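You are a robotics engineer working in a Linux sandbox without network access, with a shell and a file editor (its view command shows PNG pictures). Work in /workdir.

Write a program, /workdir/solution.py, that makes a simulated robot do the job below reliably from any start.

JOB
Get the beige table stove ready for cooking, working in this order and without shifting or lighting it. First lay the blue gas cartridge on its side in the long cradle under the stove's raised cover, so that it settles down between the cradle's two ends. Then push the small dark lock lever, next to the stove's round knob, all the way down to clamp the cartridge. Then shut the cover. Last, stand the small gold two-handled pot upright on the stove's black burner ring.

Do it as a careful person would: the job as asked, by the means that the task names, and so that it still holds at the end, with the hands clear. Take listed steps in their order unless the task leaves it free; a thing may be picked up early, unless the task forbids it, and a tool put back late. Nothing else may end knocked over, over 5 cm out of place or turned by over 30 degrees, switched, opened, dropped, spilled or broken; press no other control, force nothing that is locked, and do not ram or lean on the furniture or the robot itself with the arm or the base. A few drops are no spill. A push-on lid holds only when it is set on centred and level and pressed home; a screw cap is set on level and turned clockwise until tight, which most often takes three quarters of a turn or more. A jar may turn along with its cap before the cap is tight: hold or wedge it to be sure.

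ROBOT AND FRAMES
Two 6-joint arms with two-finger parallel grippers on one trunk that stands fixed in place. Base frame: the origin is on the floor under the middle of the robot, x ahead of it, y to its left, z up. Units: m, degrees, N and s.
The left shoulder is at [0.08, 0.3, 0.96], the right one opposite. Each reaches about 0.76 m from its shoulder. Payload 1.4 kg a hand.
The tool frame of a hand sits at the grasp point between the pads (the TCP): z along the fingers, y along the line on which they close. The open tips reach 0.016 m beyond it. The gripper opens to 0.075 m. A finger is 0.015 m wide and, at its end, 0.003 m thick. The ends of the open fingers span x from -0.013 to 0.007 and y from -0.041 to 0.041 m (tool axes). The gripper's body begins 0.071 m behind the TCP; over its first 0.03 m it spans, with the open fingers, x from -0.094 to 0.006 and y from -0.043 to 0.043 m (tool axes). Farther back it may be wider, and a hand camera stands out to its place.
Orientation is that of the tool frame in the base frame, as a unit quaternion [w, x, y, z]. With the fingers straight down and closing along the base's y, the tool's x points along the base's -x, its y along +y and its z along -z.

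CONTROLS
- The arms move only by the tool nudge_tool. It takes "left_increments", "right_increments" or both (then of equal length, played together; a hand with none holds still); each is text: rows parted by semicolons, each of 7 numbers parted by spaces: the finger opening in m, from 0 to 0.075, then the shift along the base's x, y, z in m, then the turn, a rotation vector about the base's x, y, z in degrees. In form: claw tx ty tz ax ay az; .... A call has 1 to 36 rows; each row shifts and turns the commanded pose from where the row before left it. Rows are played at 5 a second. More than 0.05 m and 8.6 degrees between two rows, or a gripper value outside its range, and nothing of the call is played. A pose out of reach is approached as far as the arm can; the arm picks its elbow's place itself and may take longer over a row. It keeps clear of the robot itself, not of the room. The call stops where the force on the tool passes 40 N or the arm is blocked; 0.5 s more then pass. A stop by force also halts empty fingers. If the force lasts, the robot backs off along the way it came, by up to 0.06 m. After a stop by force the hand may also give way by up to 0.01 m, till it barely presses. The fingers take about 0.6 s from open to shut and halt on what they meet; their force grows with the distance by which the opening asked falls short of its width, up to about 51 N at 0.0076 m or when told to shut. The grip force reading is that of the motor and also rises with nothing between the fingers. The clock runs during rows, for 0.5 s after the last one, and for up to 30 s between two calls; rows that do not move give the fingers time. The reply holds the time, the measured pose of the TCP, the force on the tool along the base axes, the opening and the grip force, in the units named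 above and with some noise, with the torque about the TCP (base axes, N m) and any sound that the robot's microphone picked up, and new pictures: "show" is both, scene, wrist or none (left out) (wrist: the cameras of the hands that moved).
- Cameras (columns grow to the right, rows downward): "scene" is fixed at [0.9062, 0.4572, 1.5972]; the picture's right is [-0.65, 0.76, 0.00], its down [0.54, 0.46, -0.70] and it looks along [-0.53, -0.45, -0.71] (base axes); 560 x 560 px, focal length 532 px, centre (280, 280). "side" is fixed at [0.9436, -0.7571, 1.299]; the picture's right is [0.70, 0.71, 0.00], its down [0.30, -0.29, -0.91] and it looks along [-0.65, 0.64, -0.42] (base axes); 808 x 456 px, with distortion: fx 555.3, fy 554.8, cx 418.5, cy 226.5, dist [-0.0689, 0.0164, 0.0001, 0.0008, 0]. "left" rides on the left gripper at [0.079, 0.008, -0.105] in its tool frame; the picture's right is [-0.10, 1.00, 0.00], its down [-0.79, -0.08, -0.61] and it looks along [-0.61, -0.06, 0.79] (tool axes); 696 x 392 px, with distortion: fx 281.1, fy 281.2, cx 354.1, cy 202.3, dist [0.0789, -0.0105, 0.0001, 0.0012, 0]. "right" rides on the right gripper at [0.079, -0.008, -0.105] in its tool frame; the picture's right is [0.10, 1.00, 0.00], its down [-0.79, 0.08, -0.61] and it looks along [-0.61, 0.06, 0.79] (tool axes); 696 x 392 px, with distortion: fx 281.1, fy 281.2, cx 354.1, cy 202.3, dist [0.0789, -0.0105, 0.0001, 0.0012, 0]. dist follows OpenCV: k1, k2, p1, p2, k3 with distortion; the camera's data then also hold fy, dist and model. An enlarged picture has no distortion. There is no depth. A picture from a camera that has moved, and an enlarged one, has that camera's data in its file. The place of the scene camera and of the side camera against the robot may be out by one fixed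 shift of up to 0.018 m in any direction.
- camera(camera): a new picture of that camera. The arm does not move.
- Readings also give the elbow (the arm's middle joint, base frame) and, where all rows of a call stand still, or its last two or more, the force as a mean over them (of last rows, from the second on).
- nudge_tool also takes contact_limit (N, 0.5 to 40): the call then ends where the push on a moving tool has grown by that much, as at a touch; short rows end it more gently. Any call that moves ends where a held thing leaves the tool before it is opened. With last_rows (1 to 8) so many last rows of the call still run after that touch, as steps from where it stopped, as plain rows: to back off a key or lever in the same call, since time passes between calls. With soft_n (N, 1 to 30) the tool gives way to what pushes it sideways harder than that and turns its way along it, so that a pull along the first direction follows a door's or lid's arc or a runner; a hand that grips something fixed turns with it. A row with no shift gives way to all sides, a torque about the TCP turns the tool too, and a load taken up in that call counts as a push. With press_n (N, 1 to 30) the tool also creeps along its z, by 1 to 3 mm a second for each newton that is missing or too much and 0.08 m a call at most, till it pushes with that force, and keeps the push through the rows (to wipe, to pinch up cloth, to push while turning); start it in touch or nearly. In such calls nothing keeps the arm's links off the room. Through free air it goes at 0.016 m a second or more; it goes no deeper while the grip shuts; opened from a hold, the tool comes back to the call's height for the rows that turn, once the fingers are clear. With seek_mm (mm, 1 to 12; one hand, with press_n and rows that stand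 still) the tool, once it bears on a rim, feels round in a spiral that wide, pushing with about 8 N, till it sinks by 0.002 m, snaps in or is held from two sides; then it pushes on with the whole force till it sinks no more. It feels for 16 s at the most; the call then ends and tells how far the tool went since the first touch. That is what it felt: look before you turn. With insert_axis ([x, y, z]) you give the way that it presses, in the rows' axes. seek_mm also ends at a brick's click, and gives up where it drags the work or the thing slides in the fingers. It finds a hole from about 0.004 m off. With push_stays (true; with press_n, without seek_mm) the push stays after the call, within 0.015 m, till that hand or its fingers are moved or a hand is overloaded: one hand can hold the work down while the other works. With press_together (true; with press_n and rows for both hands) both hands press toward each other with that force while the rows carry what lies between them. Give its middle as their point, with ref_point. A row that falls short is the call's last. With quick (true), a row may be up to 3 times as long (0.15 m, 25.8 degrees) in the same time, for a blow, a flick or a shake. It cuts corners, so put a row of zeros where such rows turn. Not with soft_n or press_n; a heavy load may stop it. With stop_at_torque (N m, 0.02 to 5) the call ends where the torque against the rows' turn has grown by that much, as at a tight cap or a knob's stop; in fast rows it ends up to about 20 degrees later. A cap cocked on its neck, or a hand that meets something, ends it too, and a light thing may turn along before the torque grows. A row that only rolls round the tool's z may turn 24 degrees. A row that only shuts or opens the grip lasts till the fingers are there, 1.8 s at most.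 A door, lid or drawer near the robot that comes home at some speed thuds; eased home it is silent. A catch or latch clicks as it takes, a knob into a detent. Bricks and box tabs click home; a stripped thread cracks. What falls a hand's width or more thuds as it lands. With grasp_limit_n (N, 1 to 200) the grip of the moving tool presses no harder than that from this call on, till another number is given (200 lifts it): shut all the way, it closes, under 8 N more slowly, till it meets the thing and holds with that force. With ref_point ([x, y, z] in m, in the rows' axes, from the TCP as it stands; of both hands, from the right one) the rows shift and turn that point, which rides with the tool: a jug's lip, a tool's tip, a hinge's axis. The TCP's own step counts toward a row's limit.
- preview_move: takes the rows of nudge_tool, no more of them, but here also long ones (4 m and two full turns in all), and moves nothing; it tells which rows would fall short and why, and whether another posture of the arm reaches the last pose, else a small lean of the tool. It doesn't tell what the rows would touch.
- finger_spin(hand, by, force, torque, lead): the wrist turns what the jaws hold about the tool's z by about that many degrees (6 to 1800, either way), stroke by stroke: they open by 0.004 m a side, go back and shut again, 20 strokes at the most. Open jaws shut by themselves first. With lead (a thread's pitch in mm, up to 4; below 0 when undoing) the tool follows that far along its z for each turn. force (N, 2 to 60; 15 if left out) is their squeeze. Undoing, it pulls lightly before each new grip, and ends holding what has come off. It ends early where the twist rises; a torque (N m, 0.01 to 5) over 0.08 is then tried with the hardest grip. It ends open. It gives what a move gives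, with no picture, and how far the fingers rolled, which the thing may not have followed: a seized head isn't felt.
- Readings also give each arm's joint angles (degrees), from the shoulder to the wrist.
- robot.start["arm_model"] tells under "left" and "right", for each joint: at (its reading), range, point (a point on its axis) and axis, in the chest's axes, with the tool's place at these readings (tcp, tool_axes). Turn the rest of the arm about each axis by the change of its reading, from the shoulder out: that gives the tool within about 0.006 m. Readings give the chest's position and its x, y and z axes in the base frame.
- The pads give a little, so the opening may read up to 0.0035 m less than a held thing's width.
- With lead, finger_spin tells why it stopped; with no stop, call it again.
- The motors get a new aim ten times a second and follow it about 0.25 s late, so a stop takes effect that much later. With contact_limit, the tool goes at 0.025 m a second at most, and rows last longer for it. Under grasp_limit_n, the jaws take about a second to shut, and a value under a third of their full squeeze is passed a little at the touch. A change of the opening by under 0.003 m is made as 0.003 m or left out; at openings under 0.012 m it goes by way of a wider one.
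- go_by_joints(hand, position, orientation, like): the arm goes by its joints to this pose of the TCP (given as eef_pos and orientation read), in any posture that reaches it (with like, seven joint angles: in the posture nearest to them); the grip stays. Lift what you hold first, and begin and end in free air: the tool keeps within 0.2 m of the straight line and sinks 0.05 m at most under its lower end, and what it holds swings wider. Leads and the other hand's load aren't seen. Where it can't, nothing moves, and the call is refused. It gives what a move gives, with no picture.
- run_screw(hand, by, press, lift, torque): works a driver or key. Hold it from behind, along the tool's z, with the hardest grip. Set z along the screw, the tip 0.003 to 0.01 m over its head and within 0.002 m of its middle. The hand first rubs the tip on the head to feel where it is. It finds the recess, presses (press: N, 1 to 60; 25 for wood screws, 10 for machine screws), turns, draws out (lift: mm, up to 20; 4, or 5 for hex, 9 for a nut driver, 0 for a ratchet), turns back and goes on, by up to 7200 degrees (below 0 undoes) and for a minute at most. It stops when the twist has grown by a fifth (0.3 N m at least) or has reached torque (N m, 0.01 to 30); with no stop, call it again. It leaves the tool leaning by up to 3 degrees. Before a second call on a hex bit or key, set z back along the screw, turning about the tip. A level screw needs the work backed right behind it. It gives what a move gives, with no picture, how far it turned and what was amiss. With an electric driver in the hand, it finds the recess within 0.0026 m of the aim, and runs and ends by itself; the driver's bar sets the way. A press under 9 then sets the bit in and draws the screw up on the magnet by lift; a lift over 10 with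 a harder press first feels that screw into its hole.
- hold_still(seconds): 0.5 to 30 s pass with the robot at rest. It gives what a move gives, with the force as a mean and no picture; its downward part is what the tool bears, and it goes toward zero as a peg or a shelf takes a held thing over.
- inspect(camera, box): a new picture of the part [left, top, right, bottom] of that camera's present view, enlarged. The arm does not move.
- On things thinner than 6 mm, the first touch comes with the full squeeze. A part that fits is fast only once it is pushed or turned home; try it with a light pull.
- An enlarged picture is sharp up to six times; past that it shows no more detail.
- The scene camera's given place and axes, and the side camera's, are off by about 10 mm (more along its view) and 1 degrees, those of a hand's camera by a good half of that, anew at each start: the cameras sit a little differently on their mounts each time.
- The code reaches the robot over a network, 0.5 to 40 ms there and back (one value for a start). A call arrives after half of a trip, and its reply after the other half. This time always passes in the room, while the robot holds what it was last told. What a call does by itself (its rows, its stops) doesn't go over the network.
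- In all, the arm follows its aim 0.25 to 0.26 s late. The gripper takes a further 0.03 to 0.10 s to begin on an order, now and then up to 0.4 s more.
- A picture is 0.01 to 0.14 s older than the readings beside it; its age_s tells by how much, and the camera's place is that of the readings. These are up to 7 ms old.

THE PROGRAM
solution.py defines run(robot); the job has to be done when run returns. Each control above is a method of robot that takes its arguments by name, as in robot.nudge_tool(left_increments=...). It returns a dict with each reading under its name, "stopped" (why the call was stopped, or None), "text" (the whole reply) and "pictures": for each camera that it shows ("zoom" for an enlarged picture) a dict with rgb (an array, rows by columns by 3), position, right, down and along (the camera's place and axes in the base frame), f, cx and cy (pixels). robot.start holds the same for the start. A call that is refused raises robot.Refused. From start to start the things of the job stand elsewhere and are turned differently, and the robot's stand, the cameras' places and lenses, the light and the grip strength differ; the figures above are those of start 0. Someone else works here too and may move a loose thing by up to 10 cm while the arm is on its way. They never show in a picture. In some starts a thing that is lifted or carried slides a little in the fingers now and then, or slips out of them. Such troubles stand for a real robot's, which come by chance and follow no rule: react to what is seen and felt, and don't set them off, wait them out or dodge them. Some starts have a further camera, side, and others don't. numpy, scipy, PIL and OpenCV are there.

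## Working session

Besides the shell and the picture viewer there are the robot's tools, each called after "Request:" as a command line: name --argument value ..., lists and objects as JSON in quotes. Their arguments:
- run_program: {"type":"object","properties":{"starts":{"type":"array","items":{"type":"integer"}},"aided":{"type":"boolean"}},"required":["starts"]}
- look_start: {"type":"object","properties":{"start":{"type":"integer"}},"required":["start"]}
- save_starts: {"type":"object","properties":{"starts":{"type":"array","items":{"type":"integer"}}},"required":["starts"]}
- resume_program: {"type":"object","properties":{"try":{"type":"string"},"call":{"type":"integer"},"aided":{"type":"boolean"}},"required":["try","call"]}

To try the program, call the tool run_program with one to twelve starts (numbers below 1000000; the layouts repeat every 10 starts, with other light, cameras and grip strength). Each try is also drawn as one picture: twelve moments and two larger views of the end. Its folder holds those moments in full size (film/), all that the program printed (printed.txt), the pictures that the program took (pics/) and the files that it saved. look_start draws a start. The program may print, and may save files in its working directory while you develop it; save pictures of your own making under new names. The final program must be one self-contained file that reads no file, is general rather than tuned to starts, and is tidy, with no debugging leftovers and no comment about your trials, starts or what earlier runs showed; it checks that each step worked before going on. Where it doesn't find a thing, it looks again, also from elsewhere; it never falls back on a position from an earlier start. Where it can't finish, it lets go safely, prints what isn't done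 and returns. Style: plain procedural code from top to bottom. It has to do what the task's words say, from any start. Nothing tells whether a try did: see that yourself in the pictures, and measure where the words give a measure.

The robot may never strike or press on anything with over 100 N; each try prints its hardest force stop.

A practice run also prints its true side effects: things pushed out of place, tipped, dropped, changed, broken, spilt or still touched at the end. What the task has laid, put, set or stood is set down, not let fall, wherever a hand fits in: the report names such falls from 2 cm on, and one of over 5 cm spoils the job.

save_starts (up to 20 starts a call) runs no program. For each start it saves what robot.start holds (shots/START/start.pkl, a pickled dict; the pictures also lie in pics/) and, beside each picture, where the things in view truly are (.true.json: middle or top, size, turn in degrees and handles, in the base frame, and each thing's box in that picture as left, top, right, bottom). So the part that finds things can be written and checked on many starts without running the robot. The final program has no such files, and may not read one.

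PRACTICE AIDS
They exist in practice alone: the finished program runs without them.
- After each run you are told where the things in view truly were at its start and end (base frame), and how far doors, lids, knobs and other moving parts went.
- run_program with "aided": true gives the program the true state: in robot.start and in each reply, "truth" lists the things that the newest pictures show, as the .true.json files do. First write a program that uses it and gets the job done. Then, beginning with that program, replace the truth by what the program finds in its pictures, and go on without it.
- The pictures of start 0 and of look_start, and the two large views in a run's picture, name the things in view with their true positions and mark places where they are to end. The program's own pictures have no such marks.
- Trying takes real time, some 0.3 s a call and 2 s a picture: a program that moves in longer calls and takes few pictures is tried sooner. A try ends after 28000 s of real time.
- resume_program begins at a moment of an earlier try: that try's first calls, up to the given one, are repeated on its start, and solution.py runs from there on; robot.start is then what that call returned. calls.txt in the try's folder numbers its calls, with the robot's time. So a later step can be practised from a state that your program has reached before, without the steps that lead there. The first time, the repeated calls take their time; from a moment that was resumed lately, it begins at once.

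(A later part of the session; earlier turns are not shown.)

```bash
cd /workdir; ls; ls runs | tail; wc -l src/*.py dev/wrap.py; cat src/a_head.py src/b_models.py
```

```text
build.sh
dev
final.py
m0.png
m1.png
mont.py
o1.txt
o2.txt
pics
runs
shots
solution.py
src
start0
tab.py
v.png
w.png
002_start0
003_start5
003_start7
004_start0
004_start12
005_start1
   91 src/a_head.py
  158 src/b_models.py
  255 src/c_vision.py
  185 src/d_arms.py
  163 src/e_looks.py
  183 src/f_can.py
   27 src/z_run.py
   60 dev/wrap.py
 1122 total
"""Get the table stove ready: cartridge in, lock lever down, cover shut, pot on the burner ring.

The things are found by laying wire models of them over the camera pictures. The stove is the reference: each
picture of it from a hand's camera tells how far that hand truly is from where its motors read it.
Poses are 4 x 4 matrices; a twist is a shift in metres and a rotation vector in degrees.
"""
from itertools import product
from types import SimpleNamespace

import cv2
import numpy as np
from scipy.spatial.transform import Rotation

HANDS = ("left", "right")
OPEN = 0.075
UP = np.array([0.0, 0.0, 1.0])

# The stove's frame: origin under its middle, x away from the knob's face, z up.
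STOVE_TOP = 0.075
RING = np.array([0.0, 0.048, 0.115])
SEAT = np.array([0.014, -0.1172, 0.049])
HINGE = np.array([0.0, -0.171, 0.075])
LEVER = np.array([-0.150, -0.086, 0.057])
LEVER_TRAVEL = 0.028
COVER_OPEN = 115.0

# The cartridge's frame: origin in its middle, x toward its nozzle. The pot's: origin under it, x through a handle.
CAN_RADIUS = 0.033
POT_RADIUS = 0.069
POT_HEIGHT = 0.075


class Failed(Exception):
    """A step can't be finished."""


# ---------------------------------------------------------------- poses

def turn(v):
    return cv2.Rodrigues(np.radians(np.asarray(v, float)))[0]


def turn_between(A, B):
    """The rotation vector that takes the axes of pose A to those of pose B."""
    return Rotation.from_matrix(B[:3, :3] @ A[:3, :3].T).as_rotvec(degrees=True)


def frame(R=np.eye(3), p=(0, 0, 0)):
    T = np.eye(4)
    T[:3, :3], T[:3, 3] = R, p
    return T


def apply(T, P):
    return np.asarray(P, float) @ T[:3, :3].T + T[:3, 3]


def shifted(T, d):
    return frame(T[:3, :3], T[:3, 3] + d)


def twisted(T, x, pivot=None):
    """The pose moved by a twist about a pivot, by default its own origin."""
    R, c = turn(x[3:]), T[:3, 3] if pivot is None else pivot
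    return frame(R @ T[:3, :3], R @ (T[:3, 3] - c) + c + x[:3])


def relative(A, B):
    """Pose B in the frame A."""
    return np.linalg.solve(A, B)


def heading(d):
    return float(np.degrees(np.arctan2(d[1], d[0])))


def yawed(yaw, p):
    return frame(turn([0, 0, yaw]), p)


def pointing(p, yaw, tilt=0.0, roll=0.0):
    """A tool pose with the fingers down, their tips leaning by tilt toward yaw and by roll to the left of it."""
    return frame(turn([0, 0, yaw]) @ turn([roll, 0, 0]) @ turn([0, 180 - tilt, 0]), p)


def spread(shift, angle, axes=np.eye(3)):
    """Covariance of a twist from its deviations along and about the given axes."""
    A = np.kron(np.eye(2), axes)
    return A @ np.diag(np.r_[np.broadcast_to(shift, 3), np.broadcast_to(angle, 3)] ** 2) @ A.T


# ---------------------------------------------------------------- shapes

def solid(a, b, dark=False, drawn="abs"):
    """Convex body between the polygons a and b. drawn names the edges to look for: of a, of b, of the sides."""
    a, b = np.array(a, float), np.array(b, float)
    n, i = len(a), np.arange(len(a))
    a2, b2 = np.roll(a, -1, 0), np.roll(b, -1, 0)
    normals = np.vstack([np.cross(a2 - a, b - a), np.cross(a[1] - a[0], a[2] - a[0]),
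                         np.cross(b[1] - b[0], b[2] - b[0])])
    anchors = np.vstack([a, a[0], b[0]])
    normals /= np.linalg.norm(normals, axis=1)[:, None]
    normals *= np.sign(((anchors - (a + b).mean(0) / 2) * normals).sum(1))[:, None]
    return {"a": a, "b": b, "normals": normals, "offsets": (normals * anchors).sum(1), "dark": dark,
            "from": np.vstack([a, b, a]), "to": np.vstack([a2, b2, b]),
            "drawn": np.repeat([c in drawn for c in "abs"], n),
            "faces": np.c_[np.tile(i, 3), np.r_[np.full(n, n), np.full(n, n + 1), (i - 1) % n]]}


def block(x, y, z, T=np.eye(4), **looks):
    corners = [(x[0], y[0]), (x[1], y[0]), (x[1], y[1]), (x[0], y[1])]
    return solid(*[apply(T, [(u, v, zi) for u, v in corners]) for zi in z], **looks)


def drum(r, z, T=np.eye(4), sides=32, **looks):
    t = np.arange(sides) * 2 * np.pi / sides
    return solid(*[apply(T, np.c_[ri * np.cos(t), ri * np.sin(t), np.full(sides, zi)])
                   for ri, zi in zip(np.broadcast_to(r, 2), z)], **looks)


def rod(a, b, r, **looks):
    """A level round bar from a to b."""
    d = np.subtract(b, a)
    return drum(r, (0, np.linalg.norm(d)), yawed(heading(d), a) @ frame(turn([0, 90, 0])), 12, **looks)


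def placed(solids, T):
    return [solid(apply(T, s["a"]), apply(T, s["b"])) for s in solids]


def cover_shape(angle):
    T = frame(turn([angle, 0, 0]), HINGE)
    return [block((-0.135, 0.135), (0.003, 0.097), (0.0153, 0.017), T),
            block((-0.135, 0.135), (0.003, 0.0045), (0.0015, 0.0153), T),
            block((-0.029, 0.029), (0.073, 0.0925), (0.017, 0.032), T, dark=True)]


def lever_shape(down):
    return [block((-0.158, -0.135), (-0.0965, -0.0755), (0.051 - down, 0.056 - down), dark=True)]


def body_shape():
    along_x, ring = turn([0, 90, 0]), frame(p=RING * [1, 1, 0])
    parts = [block((-0.1336, 0.1336), (-0.0717, 0.1666), (0.01, STOVE_TOP)),
             block((-0.135, -0.1124), (-0.1675, -0.0717), (0.01, STOVE_TOP)),
             block((0.1254, 0.135), (-0.1675, -0.0717), (0.01, STOVE_TOP)),
             block((-0.1124, 0.1254), (-0.1675, -0.1628), (0.01, STOVE_TOP)),
             block((-0.1124, 0.1254), (-0.1628, -0.0717), (0.01, 0.016), drawn=""),
             drum(0.1007, (STOVE_TOP, 0.085), ring, 16, dark=True),
             drum(0.036, (0.085, 0.104), ring, 16, drawn=""),
             drum(0.0185, (-0.1447, -0.135), frame(along_x, (0, -0.132, 0.042)), 16, dark=True),
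             block((-0.1565, -0.1447), (-0.136, -0.128), (0.0225, 0.0615), dark=True),
             drum(0.012, (-0.1015, -0.0915), frame(along_x, SEAT * [0, 1, 1]), 12)]
    for k in range(5):
        T = ring @ yawed(72 * k, (0, 0, 0))
        parts += [block((0.0324, 0.1118), (-0.0027, 0.0027), (0.1024, RING[2]), T, dark=True),
                  block((0.097, 0.1118), (-0.0027, 0.0027), (STOVE_TOP, 0.1024), T, dark=True)]
    return parts


def can_shape():
    T = frame(turn([0, 90, 0]))
    return [drum(CAN_RADIUS, (-0.092, 0.036), T), drum(CAN_RADIUS, (0.036, 0.061), T, drawn="bs"),
            drum((CAN_RADIUS, 0.02), (0.061, 0.079), T, drawn="bs"), drum(0.015, (0.079, 0.085), T, 16, drawn="bs"),
            drum(0.002, (0.085, 0.094), T, 6, drawn="s")]


def pot_shape(handles=True):
    parts = [drum(0.0686, (0.004, 0.072), sides=48, drawn="as"),
             drum(0.072, (0.072, 0.0745), sides=48, drawn="ab"),
             drum(0.0685, (0.0745, POT_HEIGHT), sides=48, drawn="b")]
    for s in (-1, 1) if handles else ():
        path = [(s * x, y, 0.066) for x, y in ((0.063, -0.028), (0.1035, -0.024), (0.1035, 0.024), (0.063, 0.028))]
        parts += [rod(a, b, 0.0043, dark=True, drawn="s") for a, b in zip(path, path[1:])]
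    return parts


def finger_shape(opening):
    """Both fingers and their carriage, in the tool's frame."""
    cuts = [(0.0145, -0.0055, 0.0063, 0.0001, 0.0027), (-0.009, -0.025, 0.0056, 0.0004, 0.0074),
            (-0.029, -0.0427, 0.0071, 0.0017, 0.0137), (-0.058, -0.095, 0.007, 0.002, 0.027)]
    half = opening / 2
    parts = [block((-0.097, 0.008), (-max(half + 0.032, 0.05), max(half + 0.032, 0.05)), (-0.09, -0.058), drawn="")]
    for s in (-1, 1):
        rings = [[(x, s * (half + y), z) for x, y in ((x0, y0), (x1, y0), (x1, y1), (x0, y1))]
                 for z, x0, x1, y0, y1 in cuts]
        parts += [solid(a, b, dark=True, drawn=d) for a, b, d in zip(rings, rings[1:], ("as", "s", ""))]
    return parts


def hand_shape(opening):
    """The fingers with the motor and the camera on its stalk."""
    return finger_shape(opening) + [drum(0.032, (-0.19, -0.09), frame(p=(-0.044, 0, 0)), 8),
                                    block((0.068, 0.104), (-0.026, 0.026), (-0.135, -0.095)),
                                    block((-0.02, 0.07), (-0.012, 0.012), (-0.128, -0.112))]


def skin(solids, spacing=0.009):
    """Points all over the sides of the solids."""
    points = []
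    for s in solids:
        a, b = s["a"], s["b"]
        for t in np.linspace(0, 1, 2 + int(np.linalg.norm(b - a, axis=1).max() / spacing)):
            ring = a + t * (b - a)
            step = np.roll(ring, -1, 0) - ring
            for corner, d in zip(ring, step):
                n = 1 + int(np.linalg.norm(d) / spacing)
                points.append(corner + d * (np.arange(n) / n)[:, None])
    return np.vstack(points)


def gap(solids, P):
    """A lower bound of the distance between the points and the solids; below 0 where one is inside."""
    return min((P @ s["normals"].T - s["offsets"]).max(1).min() for s in solids)


def wire(solids, spacing=0.004):
    """Points along the solids' edges, each with its direction and the normals of the two faces that meet there."""
    rows = []
    for s in solids:
        d = s["to"] - s["from"]
        length = np.linalg.norm(d, axis=1)
        count = np.maximum(1, np.round(length / spacing)).astype(int)
        e = np.repeat(np.arange(len(d)), count)
        u = np.concatenate([(np.arange(c) + 0.5) / c for c in count])
        e, u = e[s["drawn"][e]], u[s["drawn"][e]]
        rows.append(np.c_[s["from"][e] + d[e] * u[:, None], (d / length[:, None])[e], s["normals"][s["faces"][e, 0]],
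                          s["normals"][s["faces"][e, 1]], np.full(len(e), s["dark"]), (length / count / spacing)[e]])
    a = np.vstack(rows)
    return {"P": a[:, :3], "along": a[:, 3:6], "N1": a[:, 6:9], "N2": a[:, 9:12], "dark": a[:, 12] > 0,
            "weight": np.minimum(a[:, 13], 1.0), "solids": solids}


def hidden(solids, P, eye):
    """Which of the points are covered by one of the solids, seen from eye."""
    covered = np.zeros(len(P), bool)
    for s in solids:
        rate = (eye - P) @ s["normals"].T
        t = (s["offsets"] - 2e-4 - P @ s["normals"].T) / np.where(np.abs(rate) < 1e-12, 1e-12, rate)
        covered |= np.maximum(np.where(rate < 0, t, 0).max(1), 0) < np.minimum(np.where(rate < 0, 1, t).min(1), 1)
    return covered


BODY = body_shape()
CAN = can_shape()
POT = pot_shape()
SHAPES = {"can": CAN, "pot": POT}
```

```bash
cd /workdir; cat src/c_vision.py
```

```text
# ---------------------------------------------------------------- pictures

def prepare(pic):
    """A view: the picture without distortion, the logarithms of its colours, and its camera's matrix and pose."""
    K = np.array([[pic["f"], 0, pic["cx"] - 0.5], [0, pic.get("fy", pic["f"]), pic["cy"] - 0.5], [0, 0, 1]])
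    rgb = np.ascontiguousarray(pic["rgb"])
    valid = np.ones(rgb.shape[:2], np.uint8)
    if pic.get("dist") is not None:
        maps = cv2.initUndistortRectifyMap(K, np.array(pic["dist"], float), None, K, rgb.shape[1::-1], cv2.CV_32FC1)
        rgb = cv2.remap(rgb, *maps, cv2.INTER_CUBIC, borderMode=cv2.BORDER_REPLICATE)
        valid = cv2.remap(valid, *maps, cv2.INTER_NEAREST)
    u, _, vt = np.linalg.svd(np.c_[pic["right"], pic["down"], pic["along"]])
    return {"log": cv2.GaussianBlur(np.log(rgb.astype(np.float32) + 25), (0, 0), 0.7), "K": K, "kept": {},
            "pose": frame(u @ vt, pic["position"]),
            "valid": cv2.erode(valid, np.ones((7, 7), np.uint8), borderValue=0)}


def project(view, P):
    """Pixels of points in the base frame."""
    c = (P - view["pose"][:3, 3]) @ view["pose"][:3, :3]
    return c[..., :2] / np.maximum(c[..., 2:], 1e-3) * np.diag(view["K"])[:2] + view["K"][:2, 2]


def nearest(view, uv):
    """Row and column of the nearest pixel; the picture's border stands for all that lies outside."""
    h, w = view["valid"].shape
    return np.clip(np.rint(uv[..., 1]), 0, h - 1).astype(int), np.clip(np.rint(uv[..., 0]), 0, w - 1).astype(int)


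def masked(view, solids, T=np.eye(4), grow=5):
    """The view without the pixels that the solids take up."""
    mask = np.zeros_like(view["valid"])
    for s in solids:
        uv = np.clip(project(view, apply(T, s["from"])), -5000, 5000)
        cv2.fillConvexPoly(mask, cv2.convexHull(np.rint(uv).astype(np.int32)), 1)
    return {**view, "valid": view["valid"] * (cv2.dilate(mask, np.ones((2 * grow + 1,) * 2, np.uint8)) == 0)}


def outline(view, model, T, screens=()):
    """The edges of a model at pose T that show in the view: points, pixels, outward normals there, and weights."""
    eye = view["pose"][:3, 3]
    own_eye = apply(np.linalg.inv(T), eye)
    ray = own_eye - model["P"]
    ray /= np.linalg.norm(ray, axis=1)[:, None]
    c1, c2 = (ray * model["N1"]).sum(1), (ray * model["N2"]).sum(1)
    rim = (c1 > 0) != (c2 > 0)
    fold = (c1 > 0.1) & (c2 > 0.1) & ((model["N1"] * model["N2"]).sum(1) < 0.6) & ~model["dark"]
    P = apply(T, model["P"])
    uv = project(view, P)
    i = np.flatnonzero((rim | fold) & (view["valid"][nearest(view, uv)] > 0))
    i = i[~hidden(model["solids"], model["P"][i], own_eye) & ~hidden(screens, P[i], eye)]
    t, out = (project(view, P[i] + 1e-4 * d @ T[:3, :3].T) - uv[i]
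              for d in (model["along"][i], model["N1"][i] + model["N2"][i]))
    n = np.c_[t[:, 1], -t[:, 0]] / (np.linalg.norm(t, axis=1)[:, None] + 1e-12)
    n *= np.where((out * n).sum(1) < 0, -1, 1)[:, None]
    return {"own": model["P"][i], "uv": uv[i], "n": n, "dark": model["dark"][i],
            "weight": model["weight"][i] * np.where(rim[i], 1.0, 0.6)}


def contrast(g):
    """The grey part and the size of a change of colour, in which a change of hue counts double."""
    grey = g.mean(-1)
    return grey, np.sqrt(grey ** 2 + 4 * ((g - grey[..., None]) ** 2).mean(-1))


def find_edges(view, o, reach):
    """For each point of an outline: how far along its normal the likeliest edge is, and how clear."""
    s = np.arange(-reach - 2, reach + 3, dtype=float)
    line = o["uv"][:, None] + s[None, :, None] * o["n"][:, None]
    side = np.c_[-o["n"][:, 1], o["n"][:, 0]][:, None]
    colours = sum(cv2.remap(view["log"], (line + k * side).astype(np.float32), None, cv2.INTER_LINEAR,
                            borderMode=cv2.BORDER_REPLICATE) for k in (-1.5, 0, 1.5)) / 3
    grey, size = contrast((colours[:, 2:] - colours[:, :-2]) / 2)
    size = np.where((grey < 0) & o["dark"][:, None], 0.2 * size, size)
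    core = size[:, 1:-1]
    peak = (core >= size[:, :-2]) & (core > size[:, 2:]) & (view["valid"][nearest(view, line[:, 2:-2])] > 0)
    clear = peak * core / (core + 0.04)
    i, k = np.arange(len(clear)), (clear * np.exp(-0.5 * (s[2:-2] / (0.8 * reach)) ** 2)).argmax(1)
    a, b, c = size[i, k], size[i, k + 1], size[i, k + 2]
    return s[k + 2] + np.clip(0.5 * (a - c) / np.minimum(a - 2 * b + c, -1e-9), -1, 1), clear[i, k]


def match(view, o):
    """The share of an outline that lies on edges of the picture; little of it in view counts against it."""
    if len(o["uv"]) == 0:
        return 0.0
    d, clear = find_edges(view, o, 3)
    return float((clear * o["weight"] * np.exp(-0.5 * (d / 1.2) ** 2)).sum() / (o["weight"].sum() + 4))


def edge_maps(view):
    """Blurred edge strength by the normal's direction: 16 maps for edges that grow lighter, 16 for any."""
    if "edges" not in view["kept"]:
        gx, gy = (cv2.Sobel(view["log"], cv2.CV_32F, dx, 1 - dx, scale=1 / 8) for dx in (1, 0))
        steps = [contrast(gx * float(np.cos(a)) + gy * float(np.sin(a))) for a in np.arange(8) * np.pi / 8]
        maps = []
        for k, (grey, size) in enumerate(steps):
            s = np.maximum(size - 1.5 * steps[(k + 4) % 8][1], 0)
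            s /= s + 0.04
            maps.append([cv2.GaussianBlur(cv2.dilate(m, np.ones((5, 5), np.uint8)), (0, 0), 1.7)
                         for m in (s * (grey > 0), s * (grey < 0), s)])
        view["kept"]["edges"] = np.array([m[kind] for kind in (0, 1, 2, 2) for m in maps])
    return view["kept"]["edges"]


def rough_match(view, o, T, twists, pivot):
    """For many twists of pose T at once, how well the outline then meets edges of the picture."""
    k = np.linspace(0, len(o["uv"]) - 1, min(len(o["uv"]), 220)).astype(int)
    channel = np.rint(np.arctan2(o["n"][k, 1], o["n"][k, 0]) * 8 / np.pi).astype(int) % 16 + 16 * ~o["dark"][k]
    P, weight = apply(T, o["own"][k]) - pivot, o["weight"][k] * (1 + o["dark"][k])
    scores = []
    for x in np.array_split(twists, 1 + len(twists) // 2000):
        R = Rotation.from_rotvec(x[:, 3:], degrees=True).as_matrix()
        row, col = nearest(view, project(view, P @ R.transpose(0, 2, 1) + pivot + x[:, None, :3]))
        scores.append((edge_maps(view)[channel, row, col] * view["valid"][row, col]) @ weight)
    return np.concatenate(scores) / weight.sum()


def refine(view, model, T, cov, pivot=None, x=np.zeros(6), screens=(), reaches=(10, 7, 5, 4, 3, 3)):
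    """The twist of pose T, near x and likely under cov, that lays the model's edges on those of the picture."""
    prior = information = np.linalg.inv(cov)
    for reach in reaches:
        o = outline(view, model, twisted(T, x, pivot), screens)
        if len(o["uv"]) < 12:
            break
        d, clear = find_edges(view, o, reach)
        aim = o["uv"] + o["n"] * d[:, None]

        def miss(y):
            return ((project(view, apply(twisted(T, y, pivot), o["own"])) - aim) * o["n"]).sum(1)

        for _ in range(3):
            r = miss(x)
            J = np.array([(miss(x + e) - r) / e.sum() for e in np.diag([1e-5] * 3 + [1e-3] * 3)]).T
            weight = 0.1 * clear * o["weight"] / (1 + (r / (0.3 * reach)) ** 2)
            information = J.T @ (J * weight[:, None]) + prior
            x = x - np.linalg.solve(information, J.T @ (weight * r) + prior @ x)
    pose = twisted(T, x, pivot)
    o = outline(view, model, pose, screens)
    return SimpleNamespace(pose=pose, twist=x, cov=np.linalg.inv(information), score=match(view, o),
                           seen=float(o["weight"].sum()), odd=float(np.sqrt(x @ prior @ x)))


def best_few(scores, places, count, apart):
    """Indices of the best scores whose places lie apart from each other."""
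    scores, found = np.array(scores, float), []
    while len(found) < count and np.isfinite(scores.max()):
        found.append(int(scores.argmax()))
        scores[np.linalg.norm(places - places[found[-1]], axis=1) < apart] = -np.inf
    return found


def align(view, model, T, cov, pivot=None, screens=(), tries=4):
    """Like refine, from the best of many twists drawn from cov."""
    pivot = T[:3, 3] if pivot is None else pivot
    starts = [np.zeros(6)]
    o = outline(view, model, T, screens)
    if len(o["uv"]) >= 12:
        twists = 1.4 * np.random.default_rng(0).standard_normal((6000, 6)) @ np.linalg.cholesky(cov).T
        middle = apply(T, o["own"].mean(0)) - pivot
        places = project(view, pivot + middle + twists[:, :3] + np.cross(np.radians(twists[:, 3:]), middle))
        starts += [twists[i] for i in best_few(rough_match(view, o, T, twists, pivot), places, tries, 5)]
    fits = [refine(view, model, T, cov, pivot, x, screens) for x in starts]
    return max(fits, key=lambda fit: fit.score * (fit.seen + 1) ** 0.3 / (1 + 0.003 * fit.odd ** 2))


def mean_over(view, image, P):
    """The mean of an image over each set of points, and the share of them that is in view."""
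    row, col = nearest(view, project(view, P))
    ok = view["valid"][row, col] > 0
    return (image[row, col] * ok).sum(-1) / np.maximum(ok.sum(-1), 1), ok.mean(-1)


def grid(middle, reach, step):
    x, y = np.meshgrid(*[np.arange(-r, r + 1e-9, step) for r in np.broadcast_to(reach, 2)])
    return np.c_[x.ravel(), y.ravel(), np.zeros(x.size)] + middle


def blueness(view):
    r, g, b = cv2.split(cv2.GaussianBlur(view["log"], (0, 0), 1.5))
    return np.clip((g + b) / 2 - r - np.maximum(g - b - 0.25, 0), -0.45, 0.25)


def goldness(view):
    r, g, b = cv2.split(cv2.GaussianBlur(view["log"], (0, 0), 1.5))
    return np.clip(g - b - np.maximum(r - g - 0.25, 0) - 2 * np.maximum(g - r, 0), 0.2, 0.75)


def can_colour(view, blue, middles, axes):
    """How much bluer than their surroundings the labels of cartridges at these places would be."""
    across = np.cross(axes, middles - view["pose"][:3, 3])
    across *= CAN_RADIUS / np.linalg.norm(across, axis=1)[:, None]
    label = np.array(list(product(np.linspace(-0.08, 0.025, 6), (-0.7, 0, 0.7))))
    around = np.array(list(product(np.linspace(-0.08, 0.05, 6), (-1.4, 1.4))) + [(-0.125, 0), (0.085, 0), (0.11, 0)])
    (inner, share), (outer, outer_share) = (
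        mean_over(view, blue, middles[:, None] + axes[:, None] * p[:, :1] + across[:, None] * p[:, 1:])
        for p in (label, around))
    return np.where((share > 0.3) & (outer_share > 0.2), (inner - outer) * np.sqrt(share), 0)


def search_can(view, middle, reach, screens):
    """The best fit of a cartridge that lies with its middle at the height of the given point and near it, or None."""
    blue, bare = blueness(view), masked(view, screens, grow=2)
    spots, yaws = grid(middle, reach, 0.01), np.arange(0, 360, 10)
    axes = np.c_[np.cos(np.radians(yaws)), np.sin(np.radians(yaws)), 0 * yaws]
    scores = np.concatenate([can_colour(bare, blue, spots, np.tile(a, (len(spots), 1))) for a in axes])
    spots, axes = np.tile(spots, (len(axes), 1)), np.repeat(axes, len(spots), 0)
    model, fits = wire(CAN, 0.003), []
    for i in best_few(scores, np.c_[spots, 0.04 * axes], 6, 0.04):
        if scores[i] > max(0.08, 0.6 * scores.max()):
            T = yawed(heading(axes[i]), spots[i])
            fit = align(view, model, T, spread((0.012, 0.006, 0.005), (0.1, 1, 5), T[:3, :3]), None, screens, 2)
            fit.colour = can_colour(bare, blue, fit.pose[None, :3, 3], fit.pose[None, :3, 0])[0]
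            fits.append(fit)
    fits = [fit for fit in fits if fit.score > 0.33 and fit.colour > 0.08 and fit.seen > 40]
    return max(fits, key=lambda fit: fit.score + 0.5 * fit.colour, default=None)


def search_pot(view, middle, reach, screens):
    """The best fit of a pot that stands at the height of the given point and near it, or None."""
    gold, spots = goldness(view), grid(middle, reach, 0.008)
    t = np.arange(16) * np.pi / 8
    circle = np.c_[np.cos(t), np.sin(t), 0 * t]
    inner, share = mean_over(view, gold, spots[:, None] + np.vstack([0.03 * circle, 0.058 * circle]) + POT_HEIGHT * UP)
    outer = mean_over(view, gold, spots[:, None] + 0.09 * circle + POT_HEIGHT * UP)[0]
    scores = np.where(share > 0.3, (inner - outer) * np.sqrt(share), 0)
    bowl, whole, fits = wire(pot_shape(handles=False), 0.003), wire(POT, 0.003), []
    handles = wire(POT[len(bowl["solids"]):], 0.003)
    for i in best_few(scores, spots, 3, 0.03):
        if scores[i] > max(0.06, 0.6 * scores.max()):
            T = align(view, bowl, frame(p=spots[i]), spread((0.01, 0.01, 0.006), (1, 1, 0.1)), None, screens, 3).pose
            cover = list(screens) + placed(bowl["solids"], T)
            turns = [T @ yawed(yaw, (0, 0, 0)) for yaw in range(0, 180, 3)]
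            T = max(turns, key=lambda U: match(view, outline(view, handles, U, cover)))
            fit = refine(view, whole, T, spread(0.003, (1, 1, 3)), screens=screens, reaches=(5, 4, 3))
            fit.colour = scores[i]
            fits.append(fit)
    fits = [fit for fit in fits if fit.score > 0.3 and fit.seen > 60]
    return max(fits, key=lambda fit: fit.score + 0.5 * fit.colour, default=None)


def search_stove(view, middle, reach, shape):
    """The best fit of the stove anywhere near the given point, its knob toward the robot, or None."""
    model, guesses = wire(shape), []
    whole = {**view, "valid": np.ones_like(view["valid"])}
    shifts = np.vstack([grid((0, 0, z), reach, 0.008) for z in (-0.05, 0, 0.05)])
    for yaw in range(-42, 43, 6):
        T = yawed(yaw, middle)
        scores = rough_match(view, outline(whole, model, T), T, np.c_[shifts, 0 * shifts], T[:3, 3])
        guesses += [(scores[i], shifted(T, shifts[i])) for i in best_few(scores, shifts, 2, 0.03)]
    guesses.sort(key=lambda guess: -guess[0])
    fits = [align(view, model, T, spread((0.015, 0.015, 0.02), (0.7, 0.7, 2)), tries=2) for _, T in guesses[:4]]
    return max((fit for fit in fits if fit.score > 0.38 and fit.seen > 200), key=lambda fit: fit.score, default=None)
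```

```bash
cd /workdir; cat src/d_arms.py src/e_looks.py
```

```text
# ---------------------------------------------------------------- arms

def new_hand(start, name):
    """A hand's state: its arm's geometry, what is known of its errors, and what it holds."""
    m = start["arm_model"][name]
    keep = [i for i, (low, high) in enumerate(m["range"]) if high > low]
    chest = frame(np.array(start["chest axes"]).T, start["chest position"])
    axes = np.array(m["axis"], float)[keep] @ chest[:3, :3].T
    u, _, vt = np.linalg.svd(np.array(m["tool_axes"]).T)
    return SimpleNamespace(
        name=name, keep=keep, home=np.array(m["at"], float)[keep], range=np.array(m["range"], float)[keep],
        axes=axes / np.linalg.norm(axes, axis=1)[:, None], points=apply(chest, np.array(m["point"])[keep]),
        tool=chest @ frame(u @ vt, m["tcp"]), opening=OPEN, held=None, grip=None, mount=None, looked=None,
        error=np.zeros(12), cov=np.diag(np.r_[0.5, 0.6, 0.8, 2, 2, 2, [0.015] * 3, 1, 1, 1] ** 2))


def forward(hand, q):
    """The tool's pose at these joint angles, the joints' places, and the tool's twist per degree of each."""
    R, t, axes, points = np.eye(3), np.zeros(3), [], []
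    for axis, point, angle in zip(hand.axes, hand.points, q - hand.home):
        axes.append(R @ axis)
        points.append(R @ point + t)
        Q = turn(axis * angle)
        t, R = t + R @ (point - Q @ point), R @ Q
    T, axes, points = frame(R, t) @ hand.tool, np.array(axes), np.array(points)
    return T, points, np.c_[np.radians(np.cross(axes, T[:3, 3] - points)), axes].T


def error_map(hand, q):
    """Maps the hand's errors, an offset for each joint and a free twist, to its twist away from where it is read."""
    return np.c_[forward(hand, q)[2], np.eye(6)]


def truly_at(hand, q):
    T, points, J = forward(hand, q)
    return twisted(T, J @ hand.error[:6] + hand.error[6:]), points, J


def inverse(hand, T):
    """The joint angles that truly bring the tool to T, whatever their ranges; None if it is too far."""
    q, scale = hand.home.copy(), np.r_[1, 1, 1, [0.0035] * 3]
    for _ in range(30):
        now, _, J = truly_at(hand, q)
        miss, J = np.r_[T[:3, 3] - now[:3, 3], turn_between(now, T)] * scale, J * scale[:, None]
        if np.linalg.norm(miss) < 2e-4:
            return (q + 180) % 360 - 180
        step = np.linalg.solve(J.T @ J + 3e-8 * np.eye(6), J.T @ miss)
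        q += step * np.minimum(1, 25 / np.r_[[np.abs(step[:5]).max()] * 5, 1])
    return None


def slack(hand, T):
    """Degrees that the joints have to spare at this pose, the elbow's counted from nearly straight."""
    q = inverse(hand, T)
    if q is None:
        return -90.0
    return float(min((q - hand.range[:, 0]).min(), (hand.range[:, 1] - q).min(), (q[2] - 28) / 2))


def joints(w, hand):
    return np.array(w.now[hand.name + "_joint angles"], float)[hand.keep]


def width(w, hand):
    return float(w.now[hand.name + "_gripper_width"])


def read_pose(w, hand):
    a, b, c, d = w.now[hand.name + "_orientation"]
    return frame(Rotation.from_quat([b, c, d, a]).as_matrix(), w.now[hand.name + "_eef_pos"])


def tool_pose(w, hand):
    """Where the tool truly is, as far as is known."""
    return twisted(read_pose(w, hand), error_map(hand, joints(w, hand)) @ hand.error)


def outward(hand, p):
    """The level direction from the shoulder to a point, and the distance."""
    d = (p - hand.points[0]) * [1, 1, 0]
    return d / np.linalg.norm(d), np.linalg.norm(d)


# ---------------------------------------------------------------- moves

def play(w, hand, rows, **options):
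    """Play twists as rows; True if they all ran."""
    lines = ["%.4f " % hand.opening + " ".join("%.5f" % v for v in row) for row in rows]
    for i in range(0, len(lines), 36):
        w.now = w.robot.nudge_tool(**{hand.name + "_increments": ";".join(lines[i:i + 36])}, **options)
        if w.now["stopped"]:
            return False
    return True


def rows_along(poses, step):
    rows = []
    for A, B in zip(poses, poses[1:]):
        x = np.r_[B[:3, 3] - A[:3, 3], turn_between(A, B)]
        n = 1 + int(max(np.linalg.norm(x[:3]) / step, np.linalg.norm(x[3:]) / 8.4))
        rows += [x / n] * n
    return rows


def straight(w, hand, *poses, step=0.015, **options):
    """Move the tool in straight lines through these poses."""
    q = inverse(hand, poses[-1])
    error = error_map(hand, joints(w, hand) if q is None else q) @ hand.error
    return play(w, hand, rows_along([read_pose(w, hand)] + [twisted(T, -error) for T in poses], step), **options)


def settle(w, hand, T, within=0.0015, tries=4):
    """Go to a pose nearby and make up for the joints' friction."""
    for _ in range(tries):
        now = tool_pose(w, hand)
        if np.linalg.norm(T[:3, 3] - now[:3, 3]) < within and np.linalg.norm(turn_between(now, T)) < 1.2:
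            break
        if not straight(w, hand, T):
            break


def set_grip(w, hand, opening, **options):
    hand.opening = float(np.clip(opening, 0, OPEN))
    play(w, hand, np.zeros((3, 6)), **options)


def stove_shape(w):
    return BODY + cover_shape(w.cover) + lever_shape(w.lever)


def loose_things(w, but=None):
    """The shapes of the cartridge and the pot where they were last seen, unless a hand holds them."""
    held = [hand.held for hand in w.hands.values()]
    return [s for name, T in w.things.items() if name != but and name not in held and T is not None
            for s in placed(SHAPES[name], T)]


def obstacles(w, but=None):
    table = block((-2, 2), (-2, 2), (-0.05, 0))
    return placed(stove_shape(w) + [table], w.stove) + loose_things(w, but)


def hand_points(w, hand):
    held = [apply(hand.grip, skin(SHAPES[hand.held], 0.015))] if hand.held else []
    return np.vstack([skin(hand_shape(width(w, hand)))] + held)


def raised(w, hand, T, points, height):
    """A pose within reach above T, and if need be nearer to the shoulder, at which all points clear that height."""
    lift = max(0.0, w.stove[2, 3] + height - apply(T, points)[:, 2].min())
    for pull in np.arange(0, 0.2, 0.02):
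        U = shifted(T, lift * UP - pull * outward(hand, T[:3, 3])[0])
        if slack(hand, U) > 3:
            return U
    return None


def travel(w, hand, goal, step=0.035):
    """Go through free air to a pose, over the things in the way; True if the whole way was run."""
    start, points, solids = tool_pose(w, hand), hand_points(w, hand), obstacles(w)
    if slack(hand, goal) < 0:
        raise Failed("the %s hand can't reach the place" % hand.name)
    wanted = min(0.02, *(gap(solids, apply(T, points)) - 0.003 for T in (start, goal)))
    ways = [[]]
    for height in (0.14, 0.18, 0.21):
        a, b = (raised(w, hand, T, points, height) for T in (start, goal))
        ways += [way for way in ([a], [b], [a, b]) if all(T is not None for T in way)]
    best, path = -1.0, None
    for way in ways:
        corners = [joints(w, hand)] + [inverse(hand, T) for T in way + [goal]]
        qs = corners[:1]
        for q in corners[1:]:
            far = np.linalg.norm(forward(hand, q)[0][:3, 3] - forward(hand, qs[-1])[0][:3, 3])
            qs += list(np.linspace(qs[-1], q, 2 + int(max(1.15 * far / step, np.abs(q - qs[-1]).max() / 7)))[1:])
        room = min(gap(solids, apply(truly_at(hand, a + t * (b - a))[0], points))
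                   for a, b in zip(qs, qs[1:]) for t in (0.33, 0.67, 1))
        if room > best:
            best, path = room, qs
        if room >= wanted:
            break
    if best < min(wanted, 0.004):
        raise Failed("the %s hand has no free way" % hand.name)
    return play(w, hand, rows_along([forward(hand, q)[0] for q in path], 0.049))


# ---------------------------------------------------------------- looking

def hand_picture(w, hand):
    """A view from the hand at rest; its pose is still the one that came with the picture."""
    play(w, hand, np.zeros((1, 6)), show="wrist")
    pictures = w.now["pictures"] if hand.name in w.now.get("pictures", {}) else \
        w.robot.camera(camera=hand.name)["pictures"]
    return prepare(pictures[hand.name])


def calibrate(w, hand):
    """Find the camera's seat on the hand from where it sees the fingers, at two openings."""
    mounts, scores = [], []
    for opening in (0.04, OPEN):
        set_grip(w, hand, opening)
        view, T = hand_picture(w, hand), read_pose(w, hand)
        fit = align(view, wire(finger_shape(width(w, hand)), 0.002), T,
                    spread((0.005, 0.005, 0.008), 0.3, view["pose"][:3, :3]), view["pose"][:3, 3], tries=8)
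        mounts.append(relative(fit.pose, view["pose"]))
        scores.append(fit.score)
    hand.mount = mounts[int(np.argmax(scores))]
    agree = np.linalg.norm(mounts[0][:3, 3] - mounts[1][:3, 3]) < 0.003
    if agree:
        hand.mount[:3, 3] = (mounts[0][:3, 3] + 2 * mounts[1][:3, 3]) / 3
    return agree and min(scores) > 0.4


def look(w, hand):
    """A view from the hand without its fingers. Where the stove shows, that corrects the hand's pose."""
    view = hand_picture(w, hand)
    T, H = tool_pose(w, hand), error_map(hand, joints(w, hand))
    view["pose"] = T @ hand.mount
    view = masked(view, finger_shape(width(w, hand)), T)
    if hand.looked is not None:
        way = np.linalg.norm(T[:3, 3] - hand.looked[:3, 3]) + 0.002 * np.linalg.norm(turn_between(hand.looked, T))
        hand.cov[6:, 6:] += spread(0.0015 + 0.015 * way, 0.4 + 2 * way)
    hand.looked, cov = T, H @ hand.cov @ H.T
    bare = masked(view, SHAPES[hand.held], T @ hand.grip, 8) if hand.held else view
    fit = align(bare, wire(stove_shape(w)), w.stove, cov, T[:3, 3], loose_things(w))
    view["anchored"] = fit.score > 0.36 and fit.seen > 40 and fit.odd < 7
    if view["anchored"]:
        gain = hand.cov @ H.T @ np.linalg.inv(cov)
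        hand.error = hand.error - gain @ fit.twist
        hand.cov = hand.cov - gain @ (cov - fit.cov) @ gain.T
        view["pose"] = tool_pose(w, hand) @ hand.mount
    return view


def room_view(w, camera):
    """A view from a fixed camera without the arms, its pose corrected by the stove if that is known."""
    view = prepare(w.robot.camera(camera=camera)["pictures"][camera])
    for hand in w.hands.values():
        T, points, _ = truly_at(hand, joints(w, hand))
        links = [solid(a + cube, b + cube) for a, b in zip(points[1:], points[2:])
                 for cube in 0.03 * np.array([[[1, 1, 1], [-1, 1, -1], [-1, -1, 1], [1, -1, -1]]])]
        view = masked(masked(view, links), hand_shape(width(w, hand)), T, 2)
    if w.stove is not None:
        eye = view["pose"][:3, 3]
        fit = align(view, wire(stove_shape(w)), w.stove, spread(0.015, 1.0), eye, loose_things(w))
        view["anchored"] = fit.score > 0.38 and fit.seen > 100
        if view["anchored"]:
            view["pose"] = w.stove @ relative(fit.pose, view["pose"])
    return view


def viewpoint(w, hand, target, swing=0.0):
    """A high pose from which the hand's camera sees the target clear of the fingers."""
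    out, far = outward(hand, target)
    for height, tilt in product((0.27, 0.24, 0.21), (22, 16, 10, 28, 34, 40)):
        T = pointing(target * [1, 1, 0] + (w.stove[2, 3] + height) * UP, heading(out) + swing, tilt)
        eye = apply(T, (0.079, 0, -0.105))
        ahead = turn([0, 0, swing]) @ out
        back = (eye[2] - target[2]) * np.tan(np.radians(tilt + 19)) - (target - eye) @ ahead
        T = shifted(T, -back * ahead)
        if outward(hand, T[:3, 3])[1] > 0.19 and slack(hand, T) > 4:
            return T
    return pointing(hand.points[0] * [1, 1, 0] + 0.22 * out + (w.stove[2, 3] + 0.24) * UP, heading(out), 8)


def park(w, hand):
    """Take the hand back to a high place beside the stove."""
    out = turn([0, 0, 10 * np.sign(hand.points[0][1])]) @ [1, 0, 0]
    travel(w, hand, pointing(hand.points[0] * [1, 1, 0] + 0.21 * out + (w.stove[2, 3] + 0.26) * UP, heading(out), 20))


def find_stove(w):
    """Search the fixed cameras' pictures for the stove, then those of the hands."""
    middle = np.array([0.5, 0.0, w.robot.start["chest position"][2] - 0.18])
    for camera in w.cameras * 2 + list(HANDS):
        if camera in HANDS:
            hand = w.hands[camera]
            view = masked(hand_picture(w, hand), finger_shape(width(w, hand)), read_pose(w, hand), 20)
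        else:
            w.stove, known = None, w.stove
            view, w.stove = room_view(w, camera), known
        fit = search_stove(view, middle, (0.2, 0.25), stove_shape(w))
        if fit is not None:
            w.stove = yawed(heading(fit.pose[:3, 0]), fit.pose[:3, 3])
            return
    raise Failed("the stove isn't to be seen")


def search(w, name, view, middle, reach):
    """Search a view for the cartridge or the pot on the table, and note where it is."""
    middle = middle * [1, 1, 0] + (w.stove[2, 3] + (CAN_RADIUS if name == "can" else 0)) * UP
    screens = placed(stove_shape(w), w.stove) + loose_things(w, name)
    fit = (search_can if name == "can" else search_pot)(view, middle, reach, screens)
    if fit is not None:
        w.things[name] = yawed(heading(fit.pose[:3, 0]), fit.pose[:3, 3])
    return fit is not None


def locate(w, hand, name):
    """Find a thing on the table: roughly in a fixed camera's picture, then from the hand."""
    side = np.sign(hand.points[0][1])
    beside = [apply(w.stove, (x, side * y, 0)) for x, y in ((0, 0.35), (0, 0.55), (0.18, 0.3), (0.2, 0))]
    for target in beside:
        w.things[name] = None
        if any(search(w, name, room_view(w, camera), beside[0], 0.3) for camera in w.cameras):
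            travel(w, hand, viewpoint(w, hand, w.things[name][:3, 3]))
            if search(w, name, look(w, hand), w.things[name][:3, 3], 0.15):
                return
        w.things[name] = None
        travel(w, hand, viewpoint(w, hand, target))
        if search(w, name, look(w, hand), target, 0.25):
            return
    raise Failed("the %s isn't to be seen" % {"can": "cartridge", "pot": "pot"}[name])


def follow(w, hand, name):
    """Look whether a thing on the table is still where it was, and note its place anew. False if it isn't."""
    view, T = look(w, hand), w.things[name]
    screens = placed(stove_shape(w), w.stove)
    angles = (0.1, 1.5, 2) if name == "can" else (1, 1, 2)
    fit = align(view, wire(SHAPES[name], 0.003), T, spread(0.004, angles, T[:3, :3]), None, screens)
    if fit.score > 0.38 and fit.seen > 25 and fit.odd < 6 and coloured(view, name, fit.pose):
        w.things[name] = yawed(heading(fit.pose[:3, 0]), fit.pose[:3, 3])
        return True
    return False


def coloured(view, name, T):
    """Whether the picture has the thing's colour where the thing would be."""
    if name == "can":
        return mean_over(view, blueness(view), apply(T, grid((-0.025, 0, 0.01), (0.055, 0.015), 0.005)))[0] > -0.25
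    return mean_over(view, goldness(view), apply(T, grid(POT_HEIGHT * UP, 0.045, 0.009)))[0] > 0.42


def check_grip(w, hand, view):
    """Find how the held thing sits in the fingers; False if it doesn't show there."""
    T = tool_pose(w, hand)
    pose = T @ hand.grip
    if hand.held == "can":
        cov = spread((0.006, 0.0015, 0.004), (0.1, 4, 1.5), pose[:3, :3])
    else:
        cov = spread(0.004, 4)
    fit = align(view, wire(SHAPES[hand.held], 0.003), pose, cov, T[:3, 3])
    if fit.score < 0.3 or fit.seen < 20:
        return False
    hand.grip = relative(T, fit.pose)
    return True
```

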